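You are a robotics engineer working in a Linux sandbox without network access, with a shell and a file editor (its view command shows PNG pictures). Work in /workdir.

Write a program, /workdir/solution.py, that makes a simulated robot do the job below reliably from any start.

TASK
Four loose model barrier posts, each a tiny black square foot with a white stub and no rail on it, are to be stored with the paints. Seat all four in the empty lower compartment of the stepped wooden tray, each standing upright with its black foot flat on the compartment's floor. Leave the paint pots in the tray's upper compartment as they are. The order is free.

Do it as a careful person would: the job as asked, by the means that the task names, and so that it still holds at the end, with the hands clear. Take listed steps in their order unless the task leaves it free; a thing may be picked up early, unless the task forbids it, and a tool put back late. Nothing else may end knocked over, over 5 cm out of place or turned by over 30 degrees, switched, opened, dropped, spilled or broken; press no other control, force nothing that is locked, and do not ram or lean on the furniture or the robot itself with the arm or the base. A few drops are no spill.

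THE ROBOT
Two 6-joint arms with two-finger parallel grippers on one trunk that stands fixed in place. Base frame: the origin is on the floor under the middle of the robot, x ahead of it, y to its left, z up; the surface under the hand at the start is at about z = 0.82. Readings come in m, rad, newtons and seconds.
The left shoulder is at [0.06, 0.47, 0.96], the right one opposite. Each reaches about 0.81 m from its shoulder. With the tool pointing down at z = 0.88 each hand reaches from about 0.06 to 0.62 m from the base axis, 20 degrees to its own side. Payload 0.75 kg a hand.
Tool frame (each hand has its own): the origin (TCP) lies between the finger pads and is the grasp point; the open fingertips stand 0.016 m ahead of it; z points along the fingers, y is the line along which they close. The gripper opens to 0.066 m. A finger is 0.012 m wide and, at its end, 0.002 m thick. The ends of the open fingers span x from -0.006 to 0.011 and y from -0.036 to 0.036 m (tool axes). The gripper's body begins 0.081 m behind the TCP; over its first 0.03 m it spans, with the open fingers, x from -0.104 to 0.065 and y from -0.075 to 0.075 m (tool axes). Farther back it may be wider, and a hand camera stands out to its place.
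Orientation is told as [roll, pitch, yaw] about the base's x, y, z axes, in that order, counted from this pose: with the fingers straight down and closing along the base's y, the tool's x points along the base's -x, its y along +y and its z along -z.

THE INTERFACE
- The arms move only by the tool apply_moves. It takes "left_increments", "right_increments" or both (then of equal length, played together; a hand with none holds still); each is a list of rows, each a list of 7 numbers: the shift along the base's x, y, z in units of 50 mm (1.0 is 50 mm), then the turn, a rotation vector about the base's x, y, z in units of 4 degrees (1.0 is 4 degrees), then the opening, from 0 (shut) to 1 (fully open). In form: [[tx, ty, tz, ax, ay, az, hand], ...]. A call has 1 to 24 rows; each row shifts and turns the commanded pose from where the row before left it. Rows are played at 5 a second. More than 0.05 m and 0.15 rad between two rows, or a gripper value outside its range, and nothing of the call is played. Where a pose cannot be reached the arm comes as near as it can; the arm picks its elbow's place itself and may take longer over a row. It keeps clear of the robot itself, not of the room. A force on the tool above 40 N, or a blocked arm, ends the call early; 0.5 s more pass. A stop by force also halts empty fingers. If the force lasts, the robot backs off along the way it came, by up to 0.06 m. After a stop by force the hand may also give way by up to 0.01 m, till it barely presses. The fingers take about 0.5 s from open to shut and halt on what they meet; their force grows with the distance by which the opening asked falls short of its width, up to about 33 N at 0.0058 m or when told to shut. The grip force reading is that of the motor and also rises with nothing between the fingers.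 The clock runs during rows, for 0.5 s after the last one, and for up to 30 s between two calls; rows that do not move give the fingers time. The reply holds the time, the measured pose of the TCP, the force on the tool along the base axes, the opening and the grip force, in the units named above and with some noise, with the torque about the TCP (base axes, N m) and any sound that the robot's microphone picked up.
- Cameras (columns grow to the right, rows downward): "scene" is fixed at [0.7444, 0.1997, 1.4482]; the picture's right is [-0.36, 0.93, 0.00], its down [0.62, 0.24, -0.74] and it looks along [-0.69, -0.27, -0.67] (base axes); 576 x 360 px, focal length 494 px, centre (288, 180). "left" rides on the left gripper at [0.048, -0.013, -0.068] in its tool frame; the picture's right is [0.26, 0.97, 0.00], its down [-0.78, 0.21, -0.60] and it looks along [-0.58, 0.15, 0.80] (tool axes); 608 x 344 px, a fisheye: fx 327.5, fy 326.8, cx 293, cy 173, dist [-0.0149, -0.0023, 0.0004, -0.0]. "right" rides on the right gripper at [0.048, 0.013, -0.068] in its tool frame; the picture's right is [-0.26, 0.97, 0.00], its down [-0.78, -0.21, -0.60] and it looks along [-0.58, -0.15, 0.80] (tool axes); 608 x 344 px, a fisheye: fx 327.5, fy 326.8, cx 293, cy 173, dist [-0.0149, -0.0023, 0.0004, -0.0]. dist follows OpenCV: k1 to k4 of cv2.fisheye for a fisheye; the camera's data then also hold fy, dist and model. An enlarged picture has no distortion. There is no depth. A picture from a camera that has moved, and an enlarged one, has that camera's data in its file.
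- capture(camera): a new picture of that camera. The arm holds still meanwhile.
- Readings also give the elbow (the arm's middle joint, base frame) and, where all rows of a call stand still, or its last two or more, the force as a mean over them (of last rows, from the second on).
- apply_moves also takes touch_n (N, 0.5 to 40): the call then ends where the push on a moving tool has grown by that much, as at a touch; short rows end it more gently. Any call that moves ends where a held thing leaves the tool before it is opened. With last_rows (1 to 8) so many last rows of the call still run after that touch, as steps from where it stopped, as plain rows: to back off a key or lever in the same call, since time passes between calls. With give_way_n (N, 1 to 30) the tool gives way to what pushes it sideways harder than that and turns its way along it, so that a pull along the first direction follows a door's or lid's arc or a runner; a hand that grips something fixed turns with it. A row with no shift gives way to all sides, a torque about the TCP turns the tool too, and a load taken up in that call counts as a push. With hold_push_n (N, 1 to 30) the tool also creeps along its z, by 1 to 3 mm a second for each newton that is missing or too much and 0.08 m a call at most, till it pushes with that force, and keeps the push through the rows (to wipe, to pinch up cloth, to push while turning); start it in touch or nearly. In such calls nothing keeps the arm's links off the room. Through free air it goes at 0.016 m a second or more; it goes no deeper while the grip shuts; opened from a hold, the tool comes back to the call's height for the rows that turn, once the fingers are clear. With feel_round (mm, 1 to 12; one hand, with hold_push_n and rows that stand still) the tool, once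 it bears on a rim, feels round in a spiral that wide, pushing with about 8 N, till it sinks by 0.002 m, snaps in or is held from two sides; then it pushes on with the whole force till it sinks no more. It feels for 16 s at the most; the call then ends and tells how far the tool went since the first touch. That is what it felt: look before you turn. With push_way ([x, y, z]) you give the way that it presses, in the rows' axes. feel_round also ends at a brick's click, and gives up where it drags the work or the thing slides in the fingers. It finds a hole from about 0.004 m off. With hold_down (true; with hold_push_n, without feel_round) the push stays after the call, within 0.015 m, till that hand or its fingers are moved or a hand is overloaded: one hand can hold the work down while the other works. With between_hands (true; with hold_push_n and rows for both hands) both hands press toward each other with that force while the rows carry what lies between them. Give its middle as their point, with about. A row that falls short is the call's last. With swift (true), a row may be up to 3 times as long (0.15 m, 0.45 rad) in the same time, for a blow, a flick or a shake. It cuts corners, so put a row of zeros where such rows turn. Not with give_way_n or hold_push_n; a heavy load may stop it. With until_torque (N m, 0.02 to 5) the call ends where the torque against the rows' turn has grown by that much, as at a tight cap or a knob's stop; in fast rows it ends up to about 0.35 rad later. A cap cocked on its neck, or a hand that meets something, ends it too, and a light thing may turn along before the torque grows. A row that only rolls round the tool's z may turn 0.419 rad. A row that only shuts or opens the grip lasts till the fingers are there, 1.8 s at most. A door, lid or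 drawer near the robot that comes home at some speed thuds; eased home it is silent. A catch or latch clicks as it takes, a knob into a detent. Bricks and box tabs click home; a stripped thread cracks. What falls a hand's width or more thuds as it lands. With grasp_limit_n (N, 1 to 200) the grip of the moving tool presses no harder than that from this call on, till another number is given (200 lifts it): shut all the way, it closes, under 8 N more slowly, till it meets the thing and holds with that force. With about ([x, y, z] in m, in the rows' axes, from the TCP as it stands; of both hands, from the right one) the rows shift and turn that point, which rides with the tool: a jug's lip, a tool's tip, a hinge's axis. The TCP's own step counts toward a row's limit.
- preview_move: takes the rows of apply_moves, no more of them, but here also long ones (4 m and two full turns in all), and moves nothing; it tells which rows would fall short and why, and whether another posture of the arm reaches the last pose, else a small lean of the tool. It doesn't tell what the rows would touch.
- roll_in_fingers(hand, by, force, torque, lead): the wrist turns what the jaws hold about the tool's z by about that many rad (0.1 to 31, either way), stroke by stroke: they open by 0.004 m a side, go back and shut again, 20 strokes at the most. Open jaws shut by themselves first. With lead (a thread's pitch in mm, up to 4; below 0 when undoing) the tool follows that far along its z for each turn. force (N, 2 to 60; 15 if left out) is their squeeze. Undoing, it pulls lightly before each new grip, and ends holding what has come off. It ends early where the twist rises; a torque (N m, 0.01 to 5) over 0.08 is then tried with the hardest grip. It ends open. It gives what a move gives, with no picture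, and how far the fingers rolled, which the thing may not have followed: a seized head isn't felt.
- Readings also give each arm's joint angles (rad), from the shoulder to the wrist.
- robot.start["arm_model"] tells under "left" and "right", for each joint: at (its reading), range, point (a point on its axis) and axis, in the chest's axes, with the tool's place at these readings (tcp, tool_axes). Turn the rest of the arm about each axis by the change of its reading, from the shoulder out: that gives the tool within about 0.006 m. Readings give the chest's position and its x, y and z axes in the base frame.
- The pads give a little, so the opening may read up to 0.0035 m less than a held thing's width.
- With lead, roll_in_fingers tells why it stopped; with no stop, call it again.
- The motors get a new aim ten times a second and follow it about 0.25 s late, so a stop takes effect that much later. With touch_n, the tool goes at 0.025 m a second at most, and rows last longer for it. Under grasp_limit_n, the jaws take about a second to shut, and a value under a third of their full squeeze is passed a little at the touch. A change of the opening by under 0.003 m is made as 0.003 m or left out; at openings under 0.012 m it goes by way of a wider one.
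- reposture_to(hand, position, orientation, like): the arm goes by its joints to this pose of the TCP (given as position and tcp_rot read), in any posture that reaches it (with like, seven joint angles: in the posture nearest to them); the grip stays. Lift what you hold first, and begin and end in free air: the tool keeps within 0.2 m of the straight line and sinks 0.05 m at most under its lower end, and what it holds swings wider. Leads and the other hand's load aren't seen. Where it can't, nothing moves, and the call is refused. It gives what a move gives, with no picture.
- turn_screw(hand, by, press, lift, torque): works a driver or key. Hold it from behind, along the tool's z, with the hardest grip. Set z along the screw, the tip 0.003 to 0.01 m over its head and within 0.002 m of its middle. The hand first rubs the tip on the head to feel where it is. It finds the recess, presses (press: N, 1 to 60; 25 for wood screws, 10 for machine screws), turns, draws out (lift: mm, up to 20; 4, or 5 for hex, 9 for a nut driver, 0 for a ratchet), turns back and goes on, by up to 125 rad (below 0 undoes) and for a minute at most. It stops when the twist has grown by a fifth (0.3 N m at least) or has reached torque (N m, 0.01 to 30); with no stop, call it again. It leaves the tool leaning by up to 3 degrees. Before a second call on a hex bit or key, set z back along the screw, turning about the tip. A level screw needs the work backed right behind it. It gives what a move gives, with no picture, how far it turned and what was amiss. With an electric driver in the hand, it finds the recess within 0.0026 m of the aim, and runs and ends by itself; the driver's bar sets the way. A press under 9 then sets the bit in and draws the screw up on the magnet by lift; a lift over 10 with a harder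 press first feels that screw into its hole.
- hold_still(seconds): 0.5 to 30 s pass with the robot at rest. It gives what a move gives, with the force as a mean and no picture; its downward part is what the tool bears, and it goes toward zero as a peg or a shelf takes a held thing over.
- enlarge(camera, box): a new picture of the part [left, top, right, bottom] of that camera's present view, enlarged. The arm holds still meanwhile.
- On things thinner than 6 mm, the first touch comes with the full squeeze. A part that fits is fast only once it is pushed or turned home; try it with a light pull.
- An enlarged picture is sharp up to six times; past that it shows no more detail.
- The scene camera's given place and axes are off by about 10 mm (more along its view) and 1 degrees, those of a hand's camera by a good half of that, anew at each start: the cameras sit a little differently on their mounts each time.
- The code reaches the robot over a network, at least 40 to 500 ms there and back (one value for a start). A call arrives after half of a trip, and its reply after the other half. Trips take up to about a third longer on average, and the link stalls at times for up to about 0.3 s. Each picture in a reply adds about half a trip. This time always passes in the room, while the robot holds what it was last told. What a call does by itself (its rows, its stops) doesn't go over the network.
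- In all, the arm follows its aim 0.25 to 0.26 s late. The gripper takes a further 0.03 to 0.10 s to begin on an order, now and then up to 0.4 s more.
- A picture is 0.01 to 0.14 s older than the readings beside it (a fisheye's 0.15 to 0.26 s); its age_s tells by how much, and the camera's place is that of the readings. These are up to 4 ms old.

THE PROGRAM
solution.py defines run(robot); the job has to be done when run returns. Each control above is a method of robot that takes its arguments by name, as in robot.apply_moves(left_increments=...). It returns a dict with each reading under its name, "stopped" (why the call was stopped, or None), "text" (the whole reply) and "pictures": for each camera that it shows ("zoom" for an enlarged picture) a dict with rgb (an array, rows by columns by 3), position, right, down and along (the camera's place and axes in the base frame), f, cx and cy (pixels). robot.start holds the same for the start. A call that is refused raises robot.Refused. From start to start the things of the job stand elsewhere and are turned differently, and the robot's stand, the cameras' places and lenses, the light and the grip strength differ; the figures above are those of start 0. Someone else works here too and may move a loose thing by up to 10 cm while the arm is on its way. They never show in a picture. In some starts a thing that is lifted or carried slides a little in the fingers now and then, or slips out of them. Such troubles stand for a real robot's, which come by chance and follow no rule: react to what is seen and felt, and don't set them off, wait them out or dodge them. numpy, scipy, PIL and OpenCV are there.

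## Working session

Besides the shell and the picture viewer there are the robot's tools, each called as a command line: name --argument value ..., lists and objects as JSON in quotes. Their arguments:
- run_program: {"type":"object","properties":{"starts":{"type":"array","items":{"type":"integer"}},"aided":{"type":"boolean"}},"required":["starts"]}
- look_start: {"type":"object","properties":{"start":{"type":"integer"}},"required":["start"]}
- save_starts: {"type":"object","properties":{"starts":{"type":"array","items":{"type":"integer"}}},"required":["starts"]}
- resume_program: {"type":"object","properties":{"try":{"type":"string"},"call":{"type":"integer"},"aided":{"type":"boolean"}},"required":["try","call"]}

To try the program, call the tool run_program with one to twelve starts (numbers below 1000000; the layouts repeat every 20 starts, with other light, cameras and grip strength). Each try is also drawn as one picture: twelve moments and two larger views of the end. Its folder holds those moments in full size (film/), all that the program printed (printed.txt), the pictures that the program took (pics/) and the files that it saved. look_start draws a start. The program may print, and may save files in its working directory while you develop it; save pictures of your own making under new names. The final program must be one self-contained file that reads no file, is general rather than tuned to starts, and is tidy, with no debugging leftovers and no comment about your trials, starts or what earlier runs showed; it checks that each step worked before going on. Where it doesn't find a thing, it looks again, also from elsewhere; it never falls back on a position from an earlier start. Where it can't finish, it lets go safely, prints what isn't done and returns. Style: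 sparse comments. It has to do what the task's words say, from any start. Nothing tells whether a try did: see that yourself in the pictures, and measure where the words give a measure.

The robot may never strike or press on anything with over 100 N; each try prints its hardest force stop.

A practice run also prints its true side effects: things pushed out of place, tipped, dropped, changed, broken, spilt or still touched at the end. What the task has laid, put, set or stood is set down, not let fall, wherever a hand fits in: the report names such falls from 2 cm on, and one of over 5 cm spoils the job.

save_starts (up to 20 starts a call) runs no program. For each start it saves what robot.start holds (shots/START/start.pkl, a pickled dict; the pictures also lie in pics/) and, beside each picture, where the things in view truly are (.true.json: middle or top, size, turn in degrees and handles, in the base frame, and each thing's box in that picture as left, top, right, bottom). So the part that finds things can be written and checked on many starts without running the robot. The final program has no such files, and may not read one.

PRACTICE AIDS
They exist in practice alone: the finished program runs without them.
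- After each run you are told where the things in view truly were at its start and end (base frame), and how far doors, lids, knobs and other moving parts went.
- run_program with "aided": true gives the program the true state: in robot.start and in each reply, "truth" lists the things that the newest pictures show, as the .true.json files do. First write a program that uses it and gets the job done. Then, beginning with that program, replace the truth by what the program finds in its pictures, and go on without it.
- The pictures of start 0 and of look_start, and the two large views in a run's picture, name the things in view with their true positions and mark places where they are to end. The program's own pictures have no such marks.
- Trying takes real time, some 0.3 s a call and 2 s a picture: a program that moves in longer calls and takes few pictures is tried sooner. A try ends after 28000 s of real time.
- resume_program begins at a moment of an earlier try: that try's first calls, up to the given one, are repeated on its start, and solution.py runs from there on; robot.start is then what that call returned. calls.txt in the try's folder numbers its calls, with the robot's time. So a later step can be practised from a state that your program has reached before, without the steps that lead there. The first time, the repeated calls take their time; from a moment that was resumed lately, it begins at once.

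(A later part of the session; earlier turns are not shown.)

run_program --starts '[2,9,12]' --aided true

```text
start 2: the program ran to its end; ended at 346 s after 149 calls; force stops 0; side effects: none; picture: runs/011_start2/film.png
truly, at the start (base frame, m): barrier post middle [0.219, 0.03, 0.829], turned 163.0 degrees; paint rack front row top [0.374, 0.0, 0.824], turned -90.0 degrees; barrier post middle [0.3, 0.054, 0.829], turned 39.0 degrees; barrier post middle [0.306, -0.078, 0.829], turned -23.0 degrees; barrier post middle [0.256, -0.236, 0.829], turned 59.0 degrees; dusty sand pot lid middle [0.428, -0.104, 0.908], turned -102.0 degrees; dusty sand paint pot middle [0.427, -0.104, 0.885], turned -102.0 degrees; slate blue pot lid middle [0.428, -0.052, 0.908], turned -79.0 degrees; yellow ochre pot lid middle [0.428, 0.104, 0.908], turned -100.0 degrees; red oxide pot lid middle [0.428, 0.052, 0.908], turned -93.0 degrees; slate blue paint pot middle [0.427, -0.052, 0.885], turned -79.0 degrees; yellow ochre paint pot middle [0.427, 0.104, 0.885], turned -100.0 degrees; moss green pot lid middle [0.428, 0.0, 0.908], turned -86.0 degrees; red oxide paint pot middle [0.427, 0.052, 0.885], turned -93.0 degrees; moss green paint pot middle [0.427, 0.0, 0.885], turned -86.0 degrees; paint rack middle [0.4, 0.0, 0.852], turned -90.0 degrees
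truly, at the end (base frame, m): barrier post middle [0.219, 0.03, 0.829], turned 163.0 degrees; paint rack front row top [0.375, 0.0, 0.824], turned -90.0 degrees; barrier post middle [0.374, 0.09, 0.834], turned 0.0 degrees; barrier post middle [0.374, -0.088, 0.834], turned 1.0 degrees; barrier post middle [0.375, -0.047, 0.834], turned 0.0 degrees; diorama base board middle [0.31, 0.48, 0.824], turned -90.0 degrees; ruler middle [0.48, 0.48, 0.821], turned -90.0 degrees; dusty sand pot lid middle [0.428, -0.104, 0.908], turned -102.0 degrees; yellow ochre pot lid middle [0.428, 0.104, 0.908], turned -100.0 degrees; dusty sand paint pot middle [0.428, -0.104, 0.885], turned -102.0 degrees; sanding block middle [0.53, 0.26, 0.835], turned 0.0 degrees; yellow ochre paint pot middle [0.428, 0.104, 0.885], turned -100.0 degrees; glued barrier post middle [0.58, -0.408, 0.832], turned -100.0 degrees; slate blue pot lid middle [0.428, -0.052, 0.908], turned -79.0 degrees; glued barrier rail middle [0.59, -0.341, 0.836], turned -106.0 degrees; red oxide pot lid middle [0.428, 0.052, 0.908], turned -93.0 degrees
truly, parts that move: drying box power key slides from 0 (shut) to 2 (open) mm: -0 at the start, -0 to -0 on the way, -0 at the end; drying box door turns from 0 (shut) to 110 (open) degrees: 0 at the start, 0 to 0 on the way, 0 at the end

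198s v42   sight 0 [-1.8 2.6 0.2 0.2 1.0 0.8]
198s v42   miss [-0.8 2.2 1.3 -1.1 0.4 -0.7]
201s v43   sight 0.77 [0.1 -0.3 -0.3 0.1 -0.1 -0.0]
201s v43   miss [-0.1 0.6 0.9 -0.1 -0.1 0.1]
203s v43   shut 0.0104 0.01128
205s v44   held 0.71 [-0.3 -0.1 0.3 0.1 -1.6 0.0] gap 0.0104
205s v44 target <-27 -50 4 h-0 t0.0> 1.1
205s v44   convey 0 3
214s v45   anchor 0.92 change [-0.0 1.9 -3.4 -0.0 1.5 0.6] error [-5.8 -13.7 -1.7 1.9 4.2 -6.1]
214s v46   held 0.73 [0.0 -0.0 0.3 -0.2 0.5 0.0] gap 0.0104
218s v47   anchor 0.84 change [0.5 -0.8 -0.4 0.3 0.1 -0.0] error [-5.3 -14.5 -2.1 2.2 4.3 -6.1]
218s v48   held 0.69 [-0.0 0.0 0.1 -0.1 0.3 -0.0] gap 0.0104
218s v48   miss [-1.1 1.7 -8.3 -0.5 -0.0 -0.1]
222s v48   down [0.9 1.7 3.0 0.2 0.0 0.0] [-8.3, -15.9, 3.9]
223s v48   down [1.0 1.3 2.7 0.3 -0.6 -0.1] [3.6, 5.2, 11.7]
223s v49   anchor 0.81 change [0.1 -0.2 -0.1 -0.1 0.0 -0.1] error [-5.3 -14.6 -2.2 2.1 4.4 -6.2]
223s v50   held 0.78 [0.2 -0.1 -0.3 -0.1 0.4 -0.2] gap 0.0104
223s v50   miss [-1.6 -3.2 -0.4 -0.4 0.2 -0.1]
228s v51   sight 0.7 [1.8 2.4 0.0 0.0 0.2 -0.2]
238s v52   anchor 0.93 change [-0.0 -1.6 3.7 -1.3 0.3 -1.2] error [-1.5 0.7 1.4 2.7 1.9 -3.7]
238s v53   spot [367  85 824] 0.83 <366 84 827 h-0 t0.1>
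250s v54   anchor 0.93 change [-1.5 3.4 6.9 -0.5 0.5 2.4] error [-6.9 -11.2 4.6 1.6 4.7 -3.8]
250s v55   spot [369 -94 824] 0.86 <368 -93 826 h1 t0.3>
250s v56   spot [369 -53 824] 0.89 <368 -53 826 h1 t0.2>
262s v57   anchor 0.92 change [0.7 0.0 0.3 -0.1 0.1 -0.0] error [-0.7 0.8 1.7 2.6 2.0 -3.7]
262s v58   spot [ 719 -174  820] 0.74 None
270s v59   anchor 0.86 change [-1.6 -0.3 0.4 -1.3 -0.0 -0.6] error [-2.3 0.5 2.1 1.3 2.0 -4.3]
272s v60   anchor 0.89 change [-1.5 0.2 -1.6 0.5 0.4 0.4] error [-3.9 0.7 0.5 1.8 2.4 -3.9]
272s v61   spot [420 -89 820] 0.68 None
286s v62   anchor 0.94 change [1.3 -0.7 0.1 -0.2 0.1 0.7] error [-5.6 -12.0 4.7 1.4 4.8 -3.2]
292s v63   anchor 0.81 change [-0.5 1.5 2.5 0.4 -0.3 -0.2] error [-6.1 -10.5 7.3 1.8 4.5 -3.3]
295s v64   anchor 0.78 change [-1.5 2.7 -3.3 0.4 -0.6 -0.5] error [-7.6 -7.8 4.0 2.2 3.9 -3.8]
308s v65   anchor 0.86 change [-2.2 -1.9 -1.4 -0.6 0.1 0.0] error [-6.1 -1.2 -1.0 1.2 2.5 -3.9]
315s v66   anchor failed
320s v67   anchor failed
327s v68   anchor 0.84 change [1.7 0.7 -1.9 1.1 -0.8 -0.0] error [-5.9 -7.1 2.0 3.3 3.1 -3.8]
334s v69   anchor failed
339s v70   anchor failed
339s v70 survey <366 84 824 h-0 t0.0> <368 -93 824 h1 t0.0> <368 -53 824 h1 t0.0>
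Not done: 3 of 4 posts are seated.
cpu 148

start 9: the program ran to its end; ended at 257 s after 121 calls; force stops 0; side effects: none; picture: runs/011_start9/film.png
truly, at the start (base frame, m): barrier post middle [0.408, 0.152, 0.829], turned 59.0 degrees; paint rack front row top [0.474, 0.0, 0.824], turned -90.0 degrees; barrier post middle [0.362, 0.013, 0.829], turned 91.0 degrees; barrier post middle [0.324, 0.027, 0.829], turned -58.0 degrees; barrier post middle [0.332, -0.204, 0.829], turned 146.0 degrees; yellow ochre pot lid middle [0.528, 0.104, 0.908], turned -100.0 degrees; yellow ochre paint pot middle [0.528, 0.104, 0.885], turned -100.0 degrees; red oxide pot lid middle [0.528, 0.052, 0.908], turned -93.0 degrees; red oxide paint pot middle [0.528, 0.052, 0.885], turned -93.0 degrees; moss green pot lid middle [0.528, 0.0, 0.908], turned -86.0 degrees; moss green paint pot middle [0.527, 0.0, 0.885], turned -86.0 degrees; dusty sand pot lid middle [0.527, -0.104, 0.908], turned -102.0 degrees; slate blue pot lid middle [0.527, -0.052, 0.908], turned -79.0 degrees; paint rack middle [0.5, 0.0, 0.852], turned -90.0 degrees; dusty sand paint pot middle [0.527, -0.104, 0.885], turned -102.0 degrees; slate blue paint pot middle [0.527, -0.052, 0.885], turned -79.0 degrees
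truly, at the end (base frame, m): barrier post middle [0.475, 0.088, 0.834], turned 0.0 degrees; paint rack front row top [0.475, 0.0, 0.824], turned -90.0 degrees; barrier post middle [0.473, -0.044, 0.834], turned 0.0 degrees; barrier post middle [0.473, 0.038, 0.834], turned 0.0 degrees; barrier post middle [0.476, -0.087, 0.834], turned 0.0 degrees; diorama base board middle [0.41, 0.48, 0.824], turned -90.0 degrees; ruler middle [0.58, 0.48, 0.821], turned -90.0 degrees; dusty sand pot lid middle [0.527, -0.104, 0.908], turned -102.0 degrees; yellow ochre pot lid middle [0.528, 0.104, 0.908], turned -100.0 degrees
0 0.1 -0.1]
167s v34   shut 0.0107 0.01128
169s v35   held 0.77 [0.2 0.0 -0.3 -0.2 -1.8 -0.1] gap 0.0107
169s v35 target <-27 -50 4 h0 t0.0> 1.3
169s v35   convey 0 2
176s v36   anchor 0.86 change [0.8 -0.4 -2.1 1.0 0.8 0.2] error [-10.4 -0.5 0.7 2.3 0.5 -2.6]
176s v37   held 0.89 [0.1 -0.0 0.3 -0.2 0.9 -0.0] gap 0.0107
180s v38   anchor 0.85 change [0.2 -0.6 0.2 0.1 -0.1 0.0] error [-10.2 -1.1 0.9 2.4 0.4 -2.6]
180s v39   held 0.89 [-0.1 0.0 0.2 -0.4 0.3 -0.1] gap 0.0107
180s v39   miss [3.2 1.8 -5.6 -0.0 -0.6 -0.5]
183s v39   down [0.9 5.0 4.0 0.6 -0.6 -0.1] [-1.6, -2.1, 4.3]
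183s v40   anchor 0.83 change [-0.4 0.4 -0.6 0.1 0.2 0.1] error [-10.6 -0.8 0.3 2.4 0.6 -2.4]
183s v41   held 0.91 [0.0 -0.0 -0.1 -0.2 -0.1 -0.0] gap 0.0107
183s v41   miss [-0.5 -5.7 -1.0 -0.9 0.6 -0.1]
189s v42   sight 0 [0.2 5.4 0.3 0.1 0.3 -0.3]
189s v42 choose <317 26 820 h121 t0.0> 1.5 left lean 18 narrow False
202s v43   sight 0 [3.5 -4.4 -1.5 -0.6 -0.4 -0.1]
205s v44   sight 0.83 [0.7 0.2 0.5 0.0 -0.1 -0.0]
205s v44   miss [0.6 1.3 0.0 -0.3 -0.2 -0.2]
208s v44   shut 0.0107 0.01128
210s v45   held 0.81 [2.4 0.2 -0.1 -0.3 -0.3 -0.1] gap 0.0107
210s v45 target <-27 40 4 h-180 t0.0> 1.5
210s v45   convey 0 2
214s v46   anchor 0.88 change [-0.9 0.5 -0.8 -0.5 -0.2 0.3] error [-5.0 -5.0 1.7 -0.7 0.9 0.8]
214s v47   held 0.82 [0.0 0.0 0.1 -0.0 0.3 -0.0] gap 0.0107
218s v48   anchor 0.84 change [-0.5 -0.0 -0.2 -0.1 0.0 -0.1] error [-5.5 -5.0 1.5 -0.8 1.0 0.7]
218s v49   held 0.83 [-0.0 0.0 0.1 0.0 -0.1 -0.0] gap 0.0107
218s v49   miss [1.5 -0.4 -7.2 0.1 0.2 0.0]
221s v49   down [-0.7 -1.2 3.2 -0.5 -0.3 -0.0] [-16.7, 19.0, 3.0]
222s v49   down [0.4 -0.2 2.8 -0.1 0.0 -0.0] [5.8, -8.6, 9.7]
222s v50   anchor 0.85 change [-0.0 -0.2 0.1 0.0 0.0 -0.0] error [-5.6 -5.2 1.6 -0.8 1.0 0.7]
222s v51   held 0.8 [0.0 0.1 -0.0 -0.1 0.1 0.1] gap 0.0107
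222s v51   miss [-0.2 1.8 -0.3 0.4 0.1 0.2]
228s v52   sight 0.71 [-0.5 -2.4 0.3 -0.1 0.4 -0.2]
233s v53   anchor 0.93 change [3.8 4.1 3.5 0.7 0.2 0.1] error [-2.1 -1.2 4.7 -0.0 0.8 0.8]
233s v54   spot [471  83 824] 0.85 <471 84 826 h-1 t0.1>
233s v55   spot [468  33 824] 0.88 <468 34 826 h-1 t0.1>
250s v56   anchor 0.95 change [1.7 3.1 1.9 -0.8 -0.4 -0.4] error [-9.1 2.4 1.9 1.6 -0.0 -2.9]
250s v57   spot [468 -93 824] 0.83 <468 -92 826 h-1 t0.1>
250s v58   spot [467 -49 824] 0.9 <467 -49 826 h-1 t0.1>
250s v58 survey <471 84 824 h-1 t0.0> <468 34 824 h-1 t0.0> <468 -92 824 h-1 t0.0> <467 -49 824 h-1 t0.0>
All four posts stand in the tray.
cpu 64

start 12: the program ran to its end; ended at 359 s after 159 calls; force stops 0; side effects: none; picture: runs/011_start12/film.png
truly, at the start (base frame, m): barrier post middle [0.332, 0.145, 0.829], turned -62.0 degrees; paint rack front row top [0.374, -0.05, 0.824], turned -90.0 degrees; barrier post middle [0.203, -0.081, 0.829], turned 47.0 degrees; barrier post middle [0.309, -0.065, 0.829], turned -117.0 degrees; barrier post middle [0.294, -0.272, 0.829], turned -172.0 degrees; yellow ochre pot lid middle [0.428, 0.054, 0.908], turned -100.0 degrees; red oxide pot lid middle [0.428, 0.002, 0.908], turned -93.0 degrees; dusty sand pot lid middle [0.428, -0.154, 0.908], turned -102.0 degrees; slate blue pot lid middle [0.428, -0.102, 0.908], turned -79.0 degrees; moss green pot lid middle [0.428, -0.05, 0.908], turned -86.0 degrees; yellow ochre paint pot middle [0.427, 0.054, 0.885], turned -100.0 degrees; red oxide paint pot middle [0.427, 0.002, 0.885], turned -93.0 degrees; dusty sand paint pot middle [0.427, -0.154, 0.885], turned -102.0 degrees; slate blue paint pot middle [0.427, -0.102, 0.885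], turned -79.0 degrees; moss green paint pot middle [0.427, -0.05, 0.885], turned -86.0 degrees; paint rack middle [0.4, -0.05, 0.852], turned -90.0 degrees
truly, at the end (base frame, m): barrier post middle [0.373, 0.038, 0.834], turned 0.0 degrees; paint rack front row top [0.375, -0.05, 0.824], turned -90.0 degrees; barrier post middle [0.203, -0.081, 0.829], turned 47.0 degrees; barrier post middle [0.375, -0.138, 0.834], turned -179.0 degrees; barrier post middle [0.373, -0.088, 0.834], turned -180.0 degrees; diorama base board middle [0.31, 0.43, 0.824], turned -90.0 degrees; ruler middle [0.48, 0.43, 0.821], turned -90.0 degrees; dusty sand pot lid middle [0.428, -0.154, 0.908], turned -102.0 degrees; dusty sand paint pot middle [0.428, -0.154, 0.885], turned -102.0 degrees; slate blue pot lid middle [0.428, -0.102, 0.908], turned -79.0 degrees; slate blue paint pot middle [0.428, -0.102, 0.885], turned -79.0 degrees; sanding block middle [0.53, 0.21, 0.835], turned 0.0 degrees; yellow ochre pot lid middle [0.428, 0.054, 0.908], turned -100.0 degrees; glued barrier rail middle [0.59, -0.391, 0.836], turned -106.0 degrees; glued barrier post middle [0.58, -0.458, 0.832], turned -100.0 degrees; yellow ochre paint pot middle [0.428, 0.054, 0.885], turned -100.0 degrees
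truly, parts that move: drying box power key slides from 0 (shut) to 2 (open) mm: -0 at the start, -0 to -0 on the way, -0 at the end; drying box door turns from 0 (shut) to 110 (open) degrees: 0 at the start, 0 to 0 on the way, 0 at the end
-0.1 -0.2 -0.1]
219s v49   shut 0.0105 0.01128
221s v50   held 0.76 [-2.0 -0.0 -1.3 0.0 -1.0 -0.2] gap 0.0105
221s v50 target <-27 -40 4 h0 t0.0> 1.4
221s v50   convey 0 3
225s v51   anchor 0.79 change [0.3 -1.0 1.0 -0.0 -1.0 -0.4] error [4.4 4.1 1.7 -3.0 -2.1 2.7]
225s v52   held 0.75 [-0.0 -0.0 -0.0 -0.1 -0.1 -0.1] gap 0.0105
229s v53   anchor 0.8 change [-0.5 0.2 -0.3 -0.1 0.1 0.1] error [3.9 4.3 1.4 -3.1 -2.1 2.8]
229s v54   held 0.71 [-0.0 -0.1 0.1 -0.1 0.0 0.1] gap 0.0105
229s v54   miss [0.9 2.0 -7.2 0.3 -0.2 0.1]
235s v54   down [-0.3 1.8 4.2 0.2 -0.2 0.2] [0.4, 1.0, 9.2]
235s v55   anchor 0.87 change [-0.5 0.3 -0.2 -0.0 0.1 -0.0] error [3.4 4.6 1.1 -3.1 -1.9 2.8]
235s v56   held 0.77 [0.0 0.1 -0.1 -0.1 -0.0 -0.0] gap 0.0105
235s v56   miss [0.9 -2.3 -1.3 -0.3 0.1 -0.3]
239s v57   sight 0 [-1.9 3.2 0.6 0.1 0.7 0.6]
249s v58   anchor 0.93 change [1.4 -2.0 3.4 -0.3 0.2 -0.0] error [-1.3 -0.4 3.1 -0.2 1.1 0.0]
249s v59   spot [371  40 824] 0.87 <370 40 826 h1 t0.1>
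249s v60   spot [ 377 -189  820] 0.69 None
264s v61   anchor 0.94 change [5.7 -5.9 -1.3 -1.1 -0.2 -1.7] error [8.6 -1.3 -1.1 -4.2 -2.8 1.0]
264s v62   spot [ 373 -136  824] 0.87 <375 -137 826 h1 t0.2>
274s v63   anchor 0.96 change [-0.7 -0.3 0.1 0.5 -0.1 -0.2] error [7.9 -1.5 -1.0 -3.7 -2.9 0.8]
274s v64   spot [371 -86 824] 0.92 <372 -87 826 h1 t0.1>
284s v65   anchor 0.93 change [0.2 -0.1 0.6 -0.1 0.4 0.1] error [-1.2 -0.4 3.7 -0.2 1.5 0.1]
284s v66   spot [ 387 -189  820] 0.68 None
292s v67   anchor 0.91 change [-0.3 -0.0 0.3 -0.3 -0.3 -0.1] error [-1.4 -0.5 4.0 -0.5 1.2 -0.0]
295s v68   anchor 0.96 change [-3.1 1.3 -1.4 0.3 -0.2 -0.0] error [-4.5 0.8 2.5 -0.3 1.0 -0.0]
307s v69   anchor 0.94 change [-0.6 0.2 -0.2 0.2 -0.2 -0.6] error [7.3 -1.3 -1.2 -3.5 -3.0 0.2]
314s v70   anchor 0.93 change [0.8 -2.0 -2.6 -1.3 0.6 0.8] error [8.1 -3.4 -3.7 -4.8 -2.5 0.9]
319s v71   anchor 0.94 change [-1.3 2.6 1.6 -0.0 0.2 -0.5] error [6.8 -0.8 -2.1 -4.8 -2.2 0.4]
330s v72   anchor 0.9 change [-1.6 -0.0 -1.4 0.0 -0.4 0.0] error [-6.1 0.8 1.1 -0.2 0.6 0.0]
333s v73   anchor 0.98 change [0.5 -0.1 1.8 -0.5 0.1 0.0] error [-5.6 0.6 3.0 -0.7 0.7 0.0]
337s v74   anchor failed
343s v75   anchor 0.92 change [-0.5 -0.6 -0.6 -0.5 0.9 0.2] error [6.3 -1.3 -2.7 -5.2 -1.4 0.6]
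348s v76   anchor 1 change [1.8 -1.1 0.6 -0.5 0.1 0.2] error [8.1 -2.4 -2.1 -5.8 -1.2 0.8]
353s v77   anchor failed
353s v77 survey <370 40 824 h1 t0.0> <375 -137 824 h1 t0.0> <372 -87 824 h1 t0.0>
Not done: 3 of 4 posts are seated.
cpu 178
```

```bash
cd /workdir && ls && wc -l src/*.py && cat src/e_job.py
```

```text
build.py
cal_fing.py
cal_post.py
cal_scale.py
cal_tray.py
cal_tray2.py
caltool.py
debug_tail.py
e1.py
e2.py
e3.py
e4.py
e5.py
lib.py
mont.py
pics
q1.py
q2.py
q3.py
q4.py
q5.py
q6.py
q7.py
q8.py
q9.py
runs
shots
show.py
solution.py
src
start0
t_find.py
t_plan.py
v1.py
vis.py
xlib.py
  330 src/a_geom.py
  177 src/b_find.py
  171 src/c_arm.py
   77 src/d_plan.py
  334 src/e_job.py
 1089 total


# ---------------------------------------------------------------- the job

COUNT = 4
GRIP_N = 14
FLIGHT_Z = TABLE_Z + 0.14
PARK = ((0.24, 0.40, 1.06), -5)
SWEEP = [((0.26, 0.05, 1.06), -3), ((0.25, 0.16, 1.06), -18), ((0.34, 0.17, 1.06), -5),
         ((0.40, 0.27, 1.06), -5), ((0.30, 0.30, 1.06), -15), ((0.47, 0.36, 1.06), 0)]


def station(arm, position, lean):
    return tool_pose(np.multiply(position, (1, arm.side, 1)), 0, lean * DEG)


def middle_of(post):
    return carry(post, POST_MIDDLE)


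class Job:
    def __init__(self, robot):
        self.robot = robot
        self.arms = [Arm(robot, name) for name in ("left", "right")]
        self.tray, self.tray_in_doubt = None, True
        self.posts = []  # frames of the posts that are not being handled
        self.lost = []  # places where a post was last seen

    def obstacles(self, without=None):
        things = [(PLATFORM, np.eye(4))] + [(STUB_AND_FOOT, post) for post in self.posts if post is not without]
        return things + ([] if self.tray is None else [(WALLS, self.tray)])

    def in_compartment(self, point):
        x, y, _ = carry(inverse(self.tray), point)
        return -51 * MM < x < 0 and abs(y) < 135 * MM

    def level_at(self, point):
        return TABLE_Z + FLOOR_Z * self.in_compartment(point)

    def seated(self, post):
        return tilt(post) < 4 * DEG and self.in_compartment(post[:3, 3])

    # ------------------------------------------------------------ moving about

    def fly(self, arm, goal):
        """Takes the empty hand to the goal above everything on the table."""
        over = [arm.within_reach(raised(end, FLIGHT_Z - end[2, 3])) for end in (arm.tool, goal) if end[2, 3] < FLIGHT_Z]
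        arm.move(*over, goal, stride=0.035)

    def park(self, arm):
        goal = station(arm, *PARK)
        if np.linalg.norm(arm.tool[:3, 3] - goal[:3, 3]) > 0.04:
            self.fly(arm, goal)

    def travel(self, arm, goal):
        self.park(self.arms[arm is self.arms[0]])
        self.fly(arm, goal)

    def convey(self, arm, goal, held):
        """Carries the post to the goal as low as is clear, straight or round the tray's corner."""
        start, obstacles, across = arm.tool, self.obstacles(), self.tray[:3, 0]
        shift = across * (across @ (goal - start)[:3, 3])
        routes = [(start, goal), (start, pose(shift) @ start, goal), (start, pose(-shift) @ goal, goal)]
        for lift, route in itertools.product((0, 0.01, 0.035, 0.085), routes):
            stops = [arm.within_reach(raised(stop, lift)) for stop in route]
            if all(clearance(nudged(arm.forward(joints)[0], arm.error), obstacles, held) > 10 * MM
                   for leg in zip(stops, stops[1:]) for joints in arm.course(*leg, 0.01)):
                break
        note("  convey", lift, len(route))  # DEBUG
        arm.move(*(stops + [goal] if lift else route[1:]), stride=0.02)

    # ------------------------------------------------------------ looking

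    def overlook(self, arm, tool):
        self.travel(arm, arm.within_reach(tool))
        arm.set_gap(arm.OPEN)
        if not arm.calibrated:
            arm.calibrate()
        return arm.look()

    def prepare(self, arm):
        """Calibrates the hand's camera and, where the tray is known, the arm's readings."""
        for stand in SWEEP:
            if not arm.calibrated:
                self.anchor(arm, self.overlook(arm, station(arm, *stand)))

    def locate_tray(self):
        """The scene camera gives a hint; a hand's camera has to see the tray itself."""
        for arm in self.arms:
            self.park(arm)
        scene = View(self.robot.capture(camera="scene")["pictures"]["scene"])
        hint, _ = find_tray(scene)
        note("scene tray", hint, _); keep("scene", None, scene)  # DEBUG
        for stand, arm in itertools.product(SWEEP, self.arms):
            view = self.overlook(arm, station(arm, *stand))
            seen, share = (None, 0) if hint is None else fit_tray(view, hint, spread(12 * MM, 3 * DEG))
            if share < 0.7:
                seen, share = max((seen, share), find_tray(view), key=lambda found: found[1])
            note("hand tray", seen, share)  # DEBUG
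            if share > 0.55:
                agreed = hint is not None and abs(heading(hint) - heading(seen)) < 8 * DEG
                axes = turn(UP * heading(hint if agreed else seen))
                centre = view.eye + axes @ seen[:3, :3].T @ (seen[:3, 3] - view.eye)
                self.tray, self.tray_in_doubt = pose(np.r_[centre[:2], TABLE_Z], axes), False
                arm.correct(view, seen, self.tray)
                return
        raise Trouble("the tray was not found")

    def anchor(self, arm, view):
        """Corrects the arm's readings by the tray, if the picture shows it."""
        seen, share = fit_tray(view, self.tray, spread(7 * MM, 2.5 * DEG))
        if seen is not None:
            before = arm.error  # DEBUG
            arm.correct(view, seen, self.tray)
            note("  anchor", round(share, 2), "change", six(arm.error - before), "error", six(arm.error))  # DEBUG
        else: note("  anchor failed")  # DEBUG
        return seen is not None

    def scan(self, arm, tool, hints):
        view = self.overlook(arm, tool)
        self.anchor(arm, view)
        for spot in hints + post_spots(view):
            spot = np.r_[spot[:2], self.level_at(spot)]
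            if len(self.posts) == COUNT or self.knows(spot) or not view.shows(view.project(spot + POST_MIDDLE), 15):
                continue
            likeness = match_post(view, spot, 10 * MM, ANY_WAY)[1]
            if likeness < 0.68:
                continue
            post = find_post(arm.look(spot + POST_MIDDLE, 0.035), spot, 15 * MM)
            note("  spot", spot, round(likeness, 2), post)  # DEBUG
            if post is not None and not self.knows(middle_of(post)):
                rest = settled(post, self.level_at(middle_of(post)))
                self.posts.append(post if rest is None or tilt(post) > 4 * DEG > tilt(rest) else rest)

    def knows(self, point):
        return any(np.linalg.norm((middle_of(post) - point)[:2]) < 20 * MM for post in self.posts)

    def survey(self):
        """Finds the posts afresh: first where they were, then over the whole table."""
        hints = self.lost + [middle_of(post) for post in self.posts]
        self.posts, self.lost = [], []
        for hint in hints:
            if len(self.posts) < COUNT and not self.knows(hint):
                arm = self.arms[int(hint[1] < 0)]
                self.scan(arm, tool_pose(np.r_[hint[0] - 0.11, hint[1], 1.03], 0, -3 * DEG), hints)
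        for stands in (SWEEP[:3], SWEEP[3:]):
            for arm, stand in itertools.product(self.arms, stands):
                if len(self.posts) < COUNT:
                    self.scan(arm, station(arm, *stand), hints)

    def sight(self, arm, post, radius):
        """Measures the post from close by; at rest it also shows the arm where the ground is."""
        view = arm.look(middle_of(post), radius + 18 * MM)
        seen, share = fit_post(view, post, spread(4 * MM, 3 * DEG))
        if share < 0.7:
            found = find_post(view, np.r_[middle_of(post)[:2], self.level_at(middle_of(post))], radius)
            seen = seen if found is None else found
        if seen is None:
            raise Trouble("a post is not where it was expected")
        seen = max(seen, seen @ HALF_TURN, key=lambda frame: frame[:3, 0] @ post[:3, 0])
        note("  sight", round(share, 2), six(step_between(post, seen))); mark(POST, seen)  # DEBUG
        rest = settled(seen, self.level_at(middle_of(seen)))
        if rest is None:
            return seen
        arm.correct(view, seen, rest)
        return rest

    def in_hand(self, arm, held):
        """The held post's frame in the tool's, as it is now: it can only slide and pitch between the pads."""
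        if not arm.holds():
            raise Trouble("the post is no longer between the fingers")
        view = arm.look(middle_of(arm.tool @ held), 26 * MM)
        view.place(arm.mount)
        seen, share = fit_post(view, held, spread(np.array([4, 0.7, 4]) * MM, np.array([1, 12, 1]) * DEG), 0.72)
        if seen is None:
            raise Trouble("the post is not seen between the fingers")
        note("  held", round(share, 2), six(step_between(held, seen)), "gap", arm.gap); mark(POST, seen)  # DEBUG
        return seen

    def take_bearings(self, arm, held):
        """Corrects the readings by what shows of the tray past the held post."""
        view = arm.look()
        view.block([POST.corners], arm.tool @ held, 0.02)
        found = self.anchor(arm, view)
        mark(TRAY, self.tray)  # DEBUG
        return found

    # ------------------------------------------------------------ handling

    def choose(self):
        """The next post with the arm and grip for it; a crowded post waits for its neighbours to go."""
        best = (np.inf, None, None)
        for post in self.posts:
            if not self.seated(post) and best[0] > 3:
                cost, way = plan_grasp([arm for arm in self.arms if arm.calibrated], post, self.tray, self.obstacles(post))
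                best = min(best, (cost, post, way), key=lambda entry: entry[0])
        if best[1] is None:
            raise Trouble("no loose post can be taken")
        note("choose", best[1], round(best[0], 1), best[2][0].name, "lean", round(-np.degrees(np.arcsin(best[2][1][0, 2]))), "narrow", abs(best[2][1][1, 0]) > 0.7)  # DEBUG
        return best[1], *best[2]

    def reach_for(self, arm, post, held):
        """Sets the open fingers round the stub."""
        arm.set_gap(JAWS)
        self.travel(arm, post @ inverse(held) @ BACKED_OFF)
        seen = self.sight(arm, post, 20 * MM)
        step = step_between(post, seen)
        if np.linalg.norm(step[:3]) > 18 * MM or np.linalg.norm(step[3:]) > 12 * DEG:
            raise Trouble("a post has moved")
        goal = seen @ inverse(held)
        arm.move(goal @ pose(0.65 * BACKED_OFF[:3, 3]), raised(goal, 1.5 * MM), stride=0.01)
        for _ in range(6):
            seen = self.sight(arm, seen, 8 * MM)
            goal = seen @ inverse(held)
            miss = step_between(np.eye(4), inverse(arm.tool) @ goal)
            note("  miss", six(miss))  # DEBUG
            if np.all(np.abs(miss) < spread(np.array([1.6, 2.2, 1.8]) * MM, 3.5 * DEG)):
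                return seen
            arm.move(goal, stride=0.005)
        raise Trouble("the fingers could not be set round the post")

    def take(self, arm, held):
        arm.set_gap(0, grasp_limit_n=GRIP_N)
        width = np.ptp(carry(held, STUB)[:, 1])
        note("  shut", arm.gap, width)  # DEBUG
        if not width - 4 * MM < arm.gap < width + 1.5 * MM:
            raise Trouble("the fingers did not shut on the stub")
        arm.move(raised(arm.tool, CARRY), stride=0.01)
        return self.in_hand(arm, held)

    def target(self, arm, held):
        cost, spot = plan_release(arm, held, self.tray, self.obstacles())
        if spot is None:
            raise Trouble("there is no place to set the post down")
        note("target", spot, round(cost, 1))  # DEBUG
        return self.tray @ spot

    def touch_down(self, arm, goal):
        """Lowers the hand past the goal until the ground holds it up."""
        goal, shortfall = raised(goal, -2.5 * MM), 0
        for _ in range(7):
            arm.move(goal, stride=0.004)
            shortfall += arm.tool[2, 3] - goal[2, 3]
            note("  down", six(step_between(goal, arm.tool)), arm.force)  # DEBUG
            if shortfall > 3.5 * MM:
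                break
            goal = raised(arm.tool, -3 * MM)

    def bring(self, arm, held):
        """Sets the held post on its place; returns the frame that it has there."""
        short = pose(self.tray[:3, :3] @ (-12 * MM, 0, CARRY - FLOOR_Z))
        spot = self.target(arm, held)
        self.convey(arm, short @ spot @ inverse(held), held)
        if not self.take_bearings(arm, held) and self.in_compartment(spot[:3, 3]):
            self.tray_in_doubt = True
            raise Trouble("the tray is not where it was expected")
        for _ in range(3):
            before, held = held, self.in_hand(arm, held)
            if np.any(np.abs(step_between(before, held)) > spread(3 * MM, 4 * DEG)):
                spot = self.target(arm, held)
                self.convey(arm, raised(spot @ inverse(held), CARRY - FLOOR_Z), held)
            goal = spot @ inverse(held)
            arm.move(raised(goal, max(20 * MM, arm.tool[2, 3] - goal[2, 3] - 5 * MM)), raised(goal, 9 * MM), stride=0.01)
            self.take_bearings(arm, held)
            held = self.in_hand(arm, held)
            note("  miss", six(step_between(arm.tool @ held, spot)))  # DEBUG
            self.touch_down(arm, spot @ inverse(held))
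            self.take_bearings(arm, held)
            miss = step_between(arm.tool @ self.in_hand(arm, held), spot)
            note("  miss", six(miss))  # DEBUG
            if np.all(np.abs(miss) < spread(np.array([8, 7, 5]) * MM, np.array([7, 7, 15]) * DEG)):
                return resting(turn(UP * heading(spot)), np.r_[middle_of(spot)[:2], self.level_at(spot[:3, 3])])
            arm.move(raised(arm.tool, CARRY - FLOOR_Z), stride=0.01)
        raise Trouble("the post could not be set down level")

    def let_go(self, arm):
        arm.set_gap(JAWS)
        arm.move(arm.within_reach(arm.tool @ BACKED_OFF), stride=0.01)

    def put_back(self, arm, post, held):
        """Sets a post that cannot be seated down where it was taken."""
        try:
            goal = post @ inverse(held)
            if np.linalg.norm((goal - arm.tool)[:2, 3]) > 15 * MM:
                self.convey(arm, raised(goal, CARRY), held)
            self.touch_down(arm, raised(goal, 8 * MM))
        except Trouble as trouble:
            print(f"While putting a post back: {trouble}.")

    def shift_one(self):
        post, arm, held = self.choose()
        self.posts = [other for other in self.posts if other is not post]
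        try:
            post = self.reach_for(arm, post, held)
            spot = self.bring(arm, self.take(arm, held))
            self.let_go(arm)
            self.posts.append(self.sight(arm, spot, 12 * MM))
        except Trouble:
            if arm.holds():
                self.put_back(arm, post, held)
            self.lost.append(carry(arm.tool, TIP))
            self.let_go(arm)
            raise

    def loose(self):
        return [post for post in self.posts if not self.seated(post)]

    def work(self):
        stale = True
        for _ in range(16):
            try:
                if self.tray_in_doubt:
                    self.locate_tray()
                for arm in self.arms:
                    self.prepare(arm)
                if stale:
                    self.survey()
                    note("survey", *self.posts)  # DEBUG
                    if not self.loose():
                        return
                self.shift_one()
                stale = not self.loose()
            except Trouble as trouble:
                print(f"Looking again: {trouble}.")
                stale = True


def run(robot):
    job = Job(robot)
    job.work()
    for arm in job.arms:
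        job.park(arm)
    done = len(job.posts) - len(job.loose())
    print("All four posts stand in the tray." if done == COUNT else f"Not done: {done} of {COUNT} posts are seated.")
```

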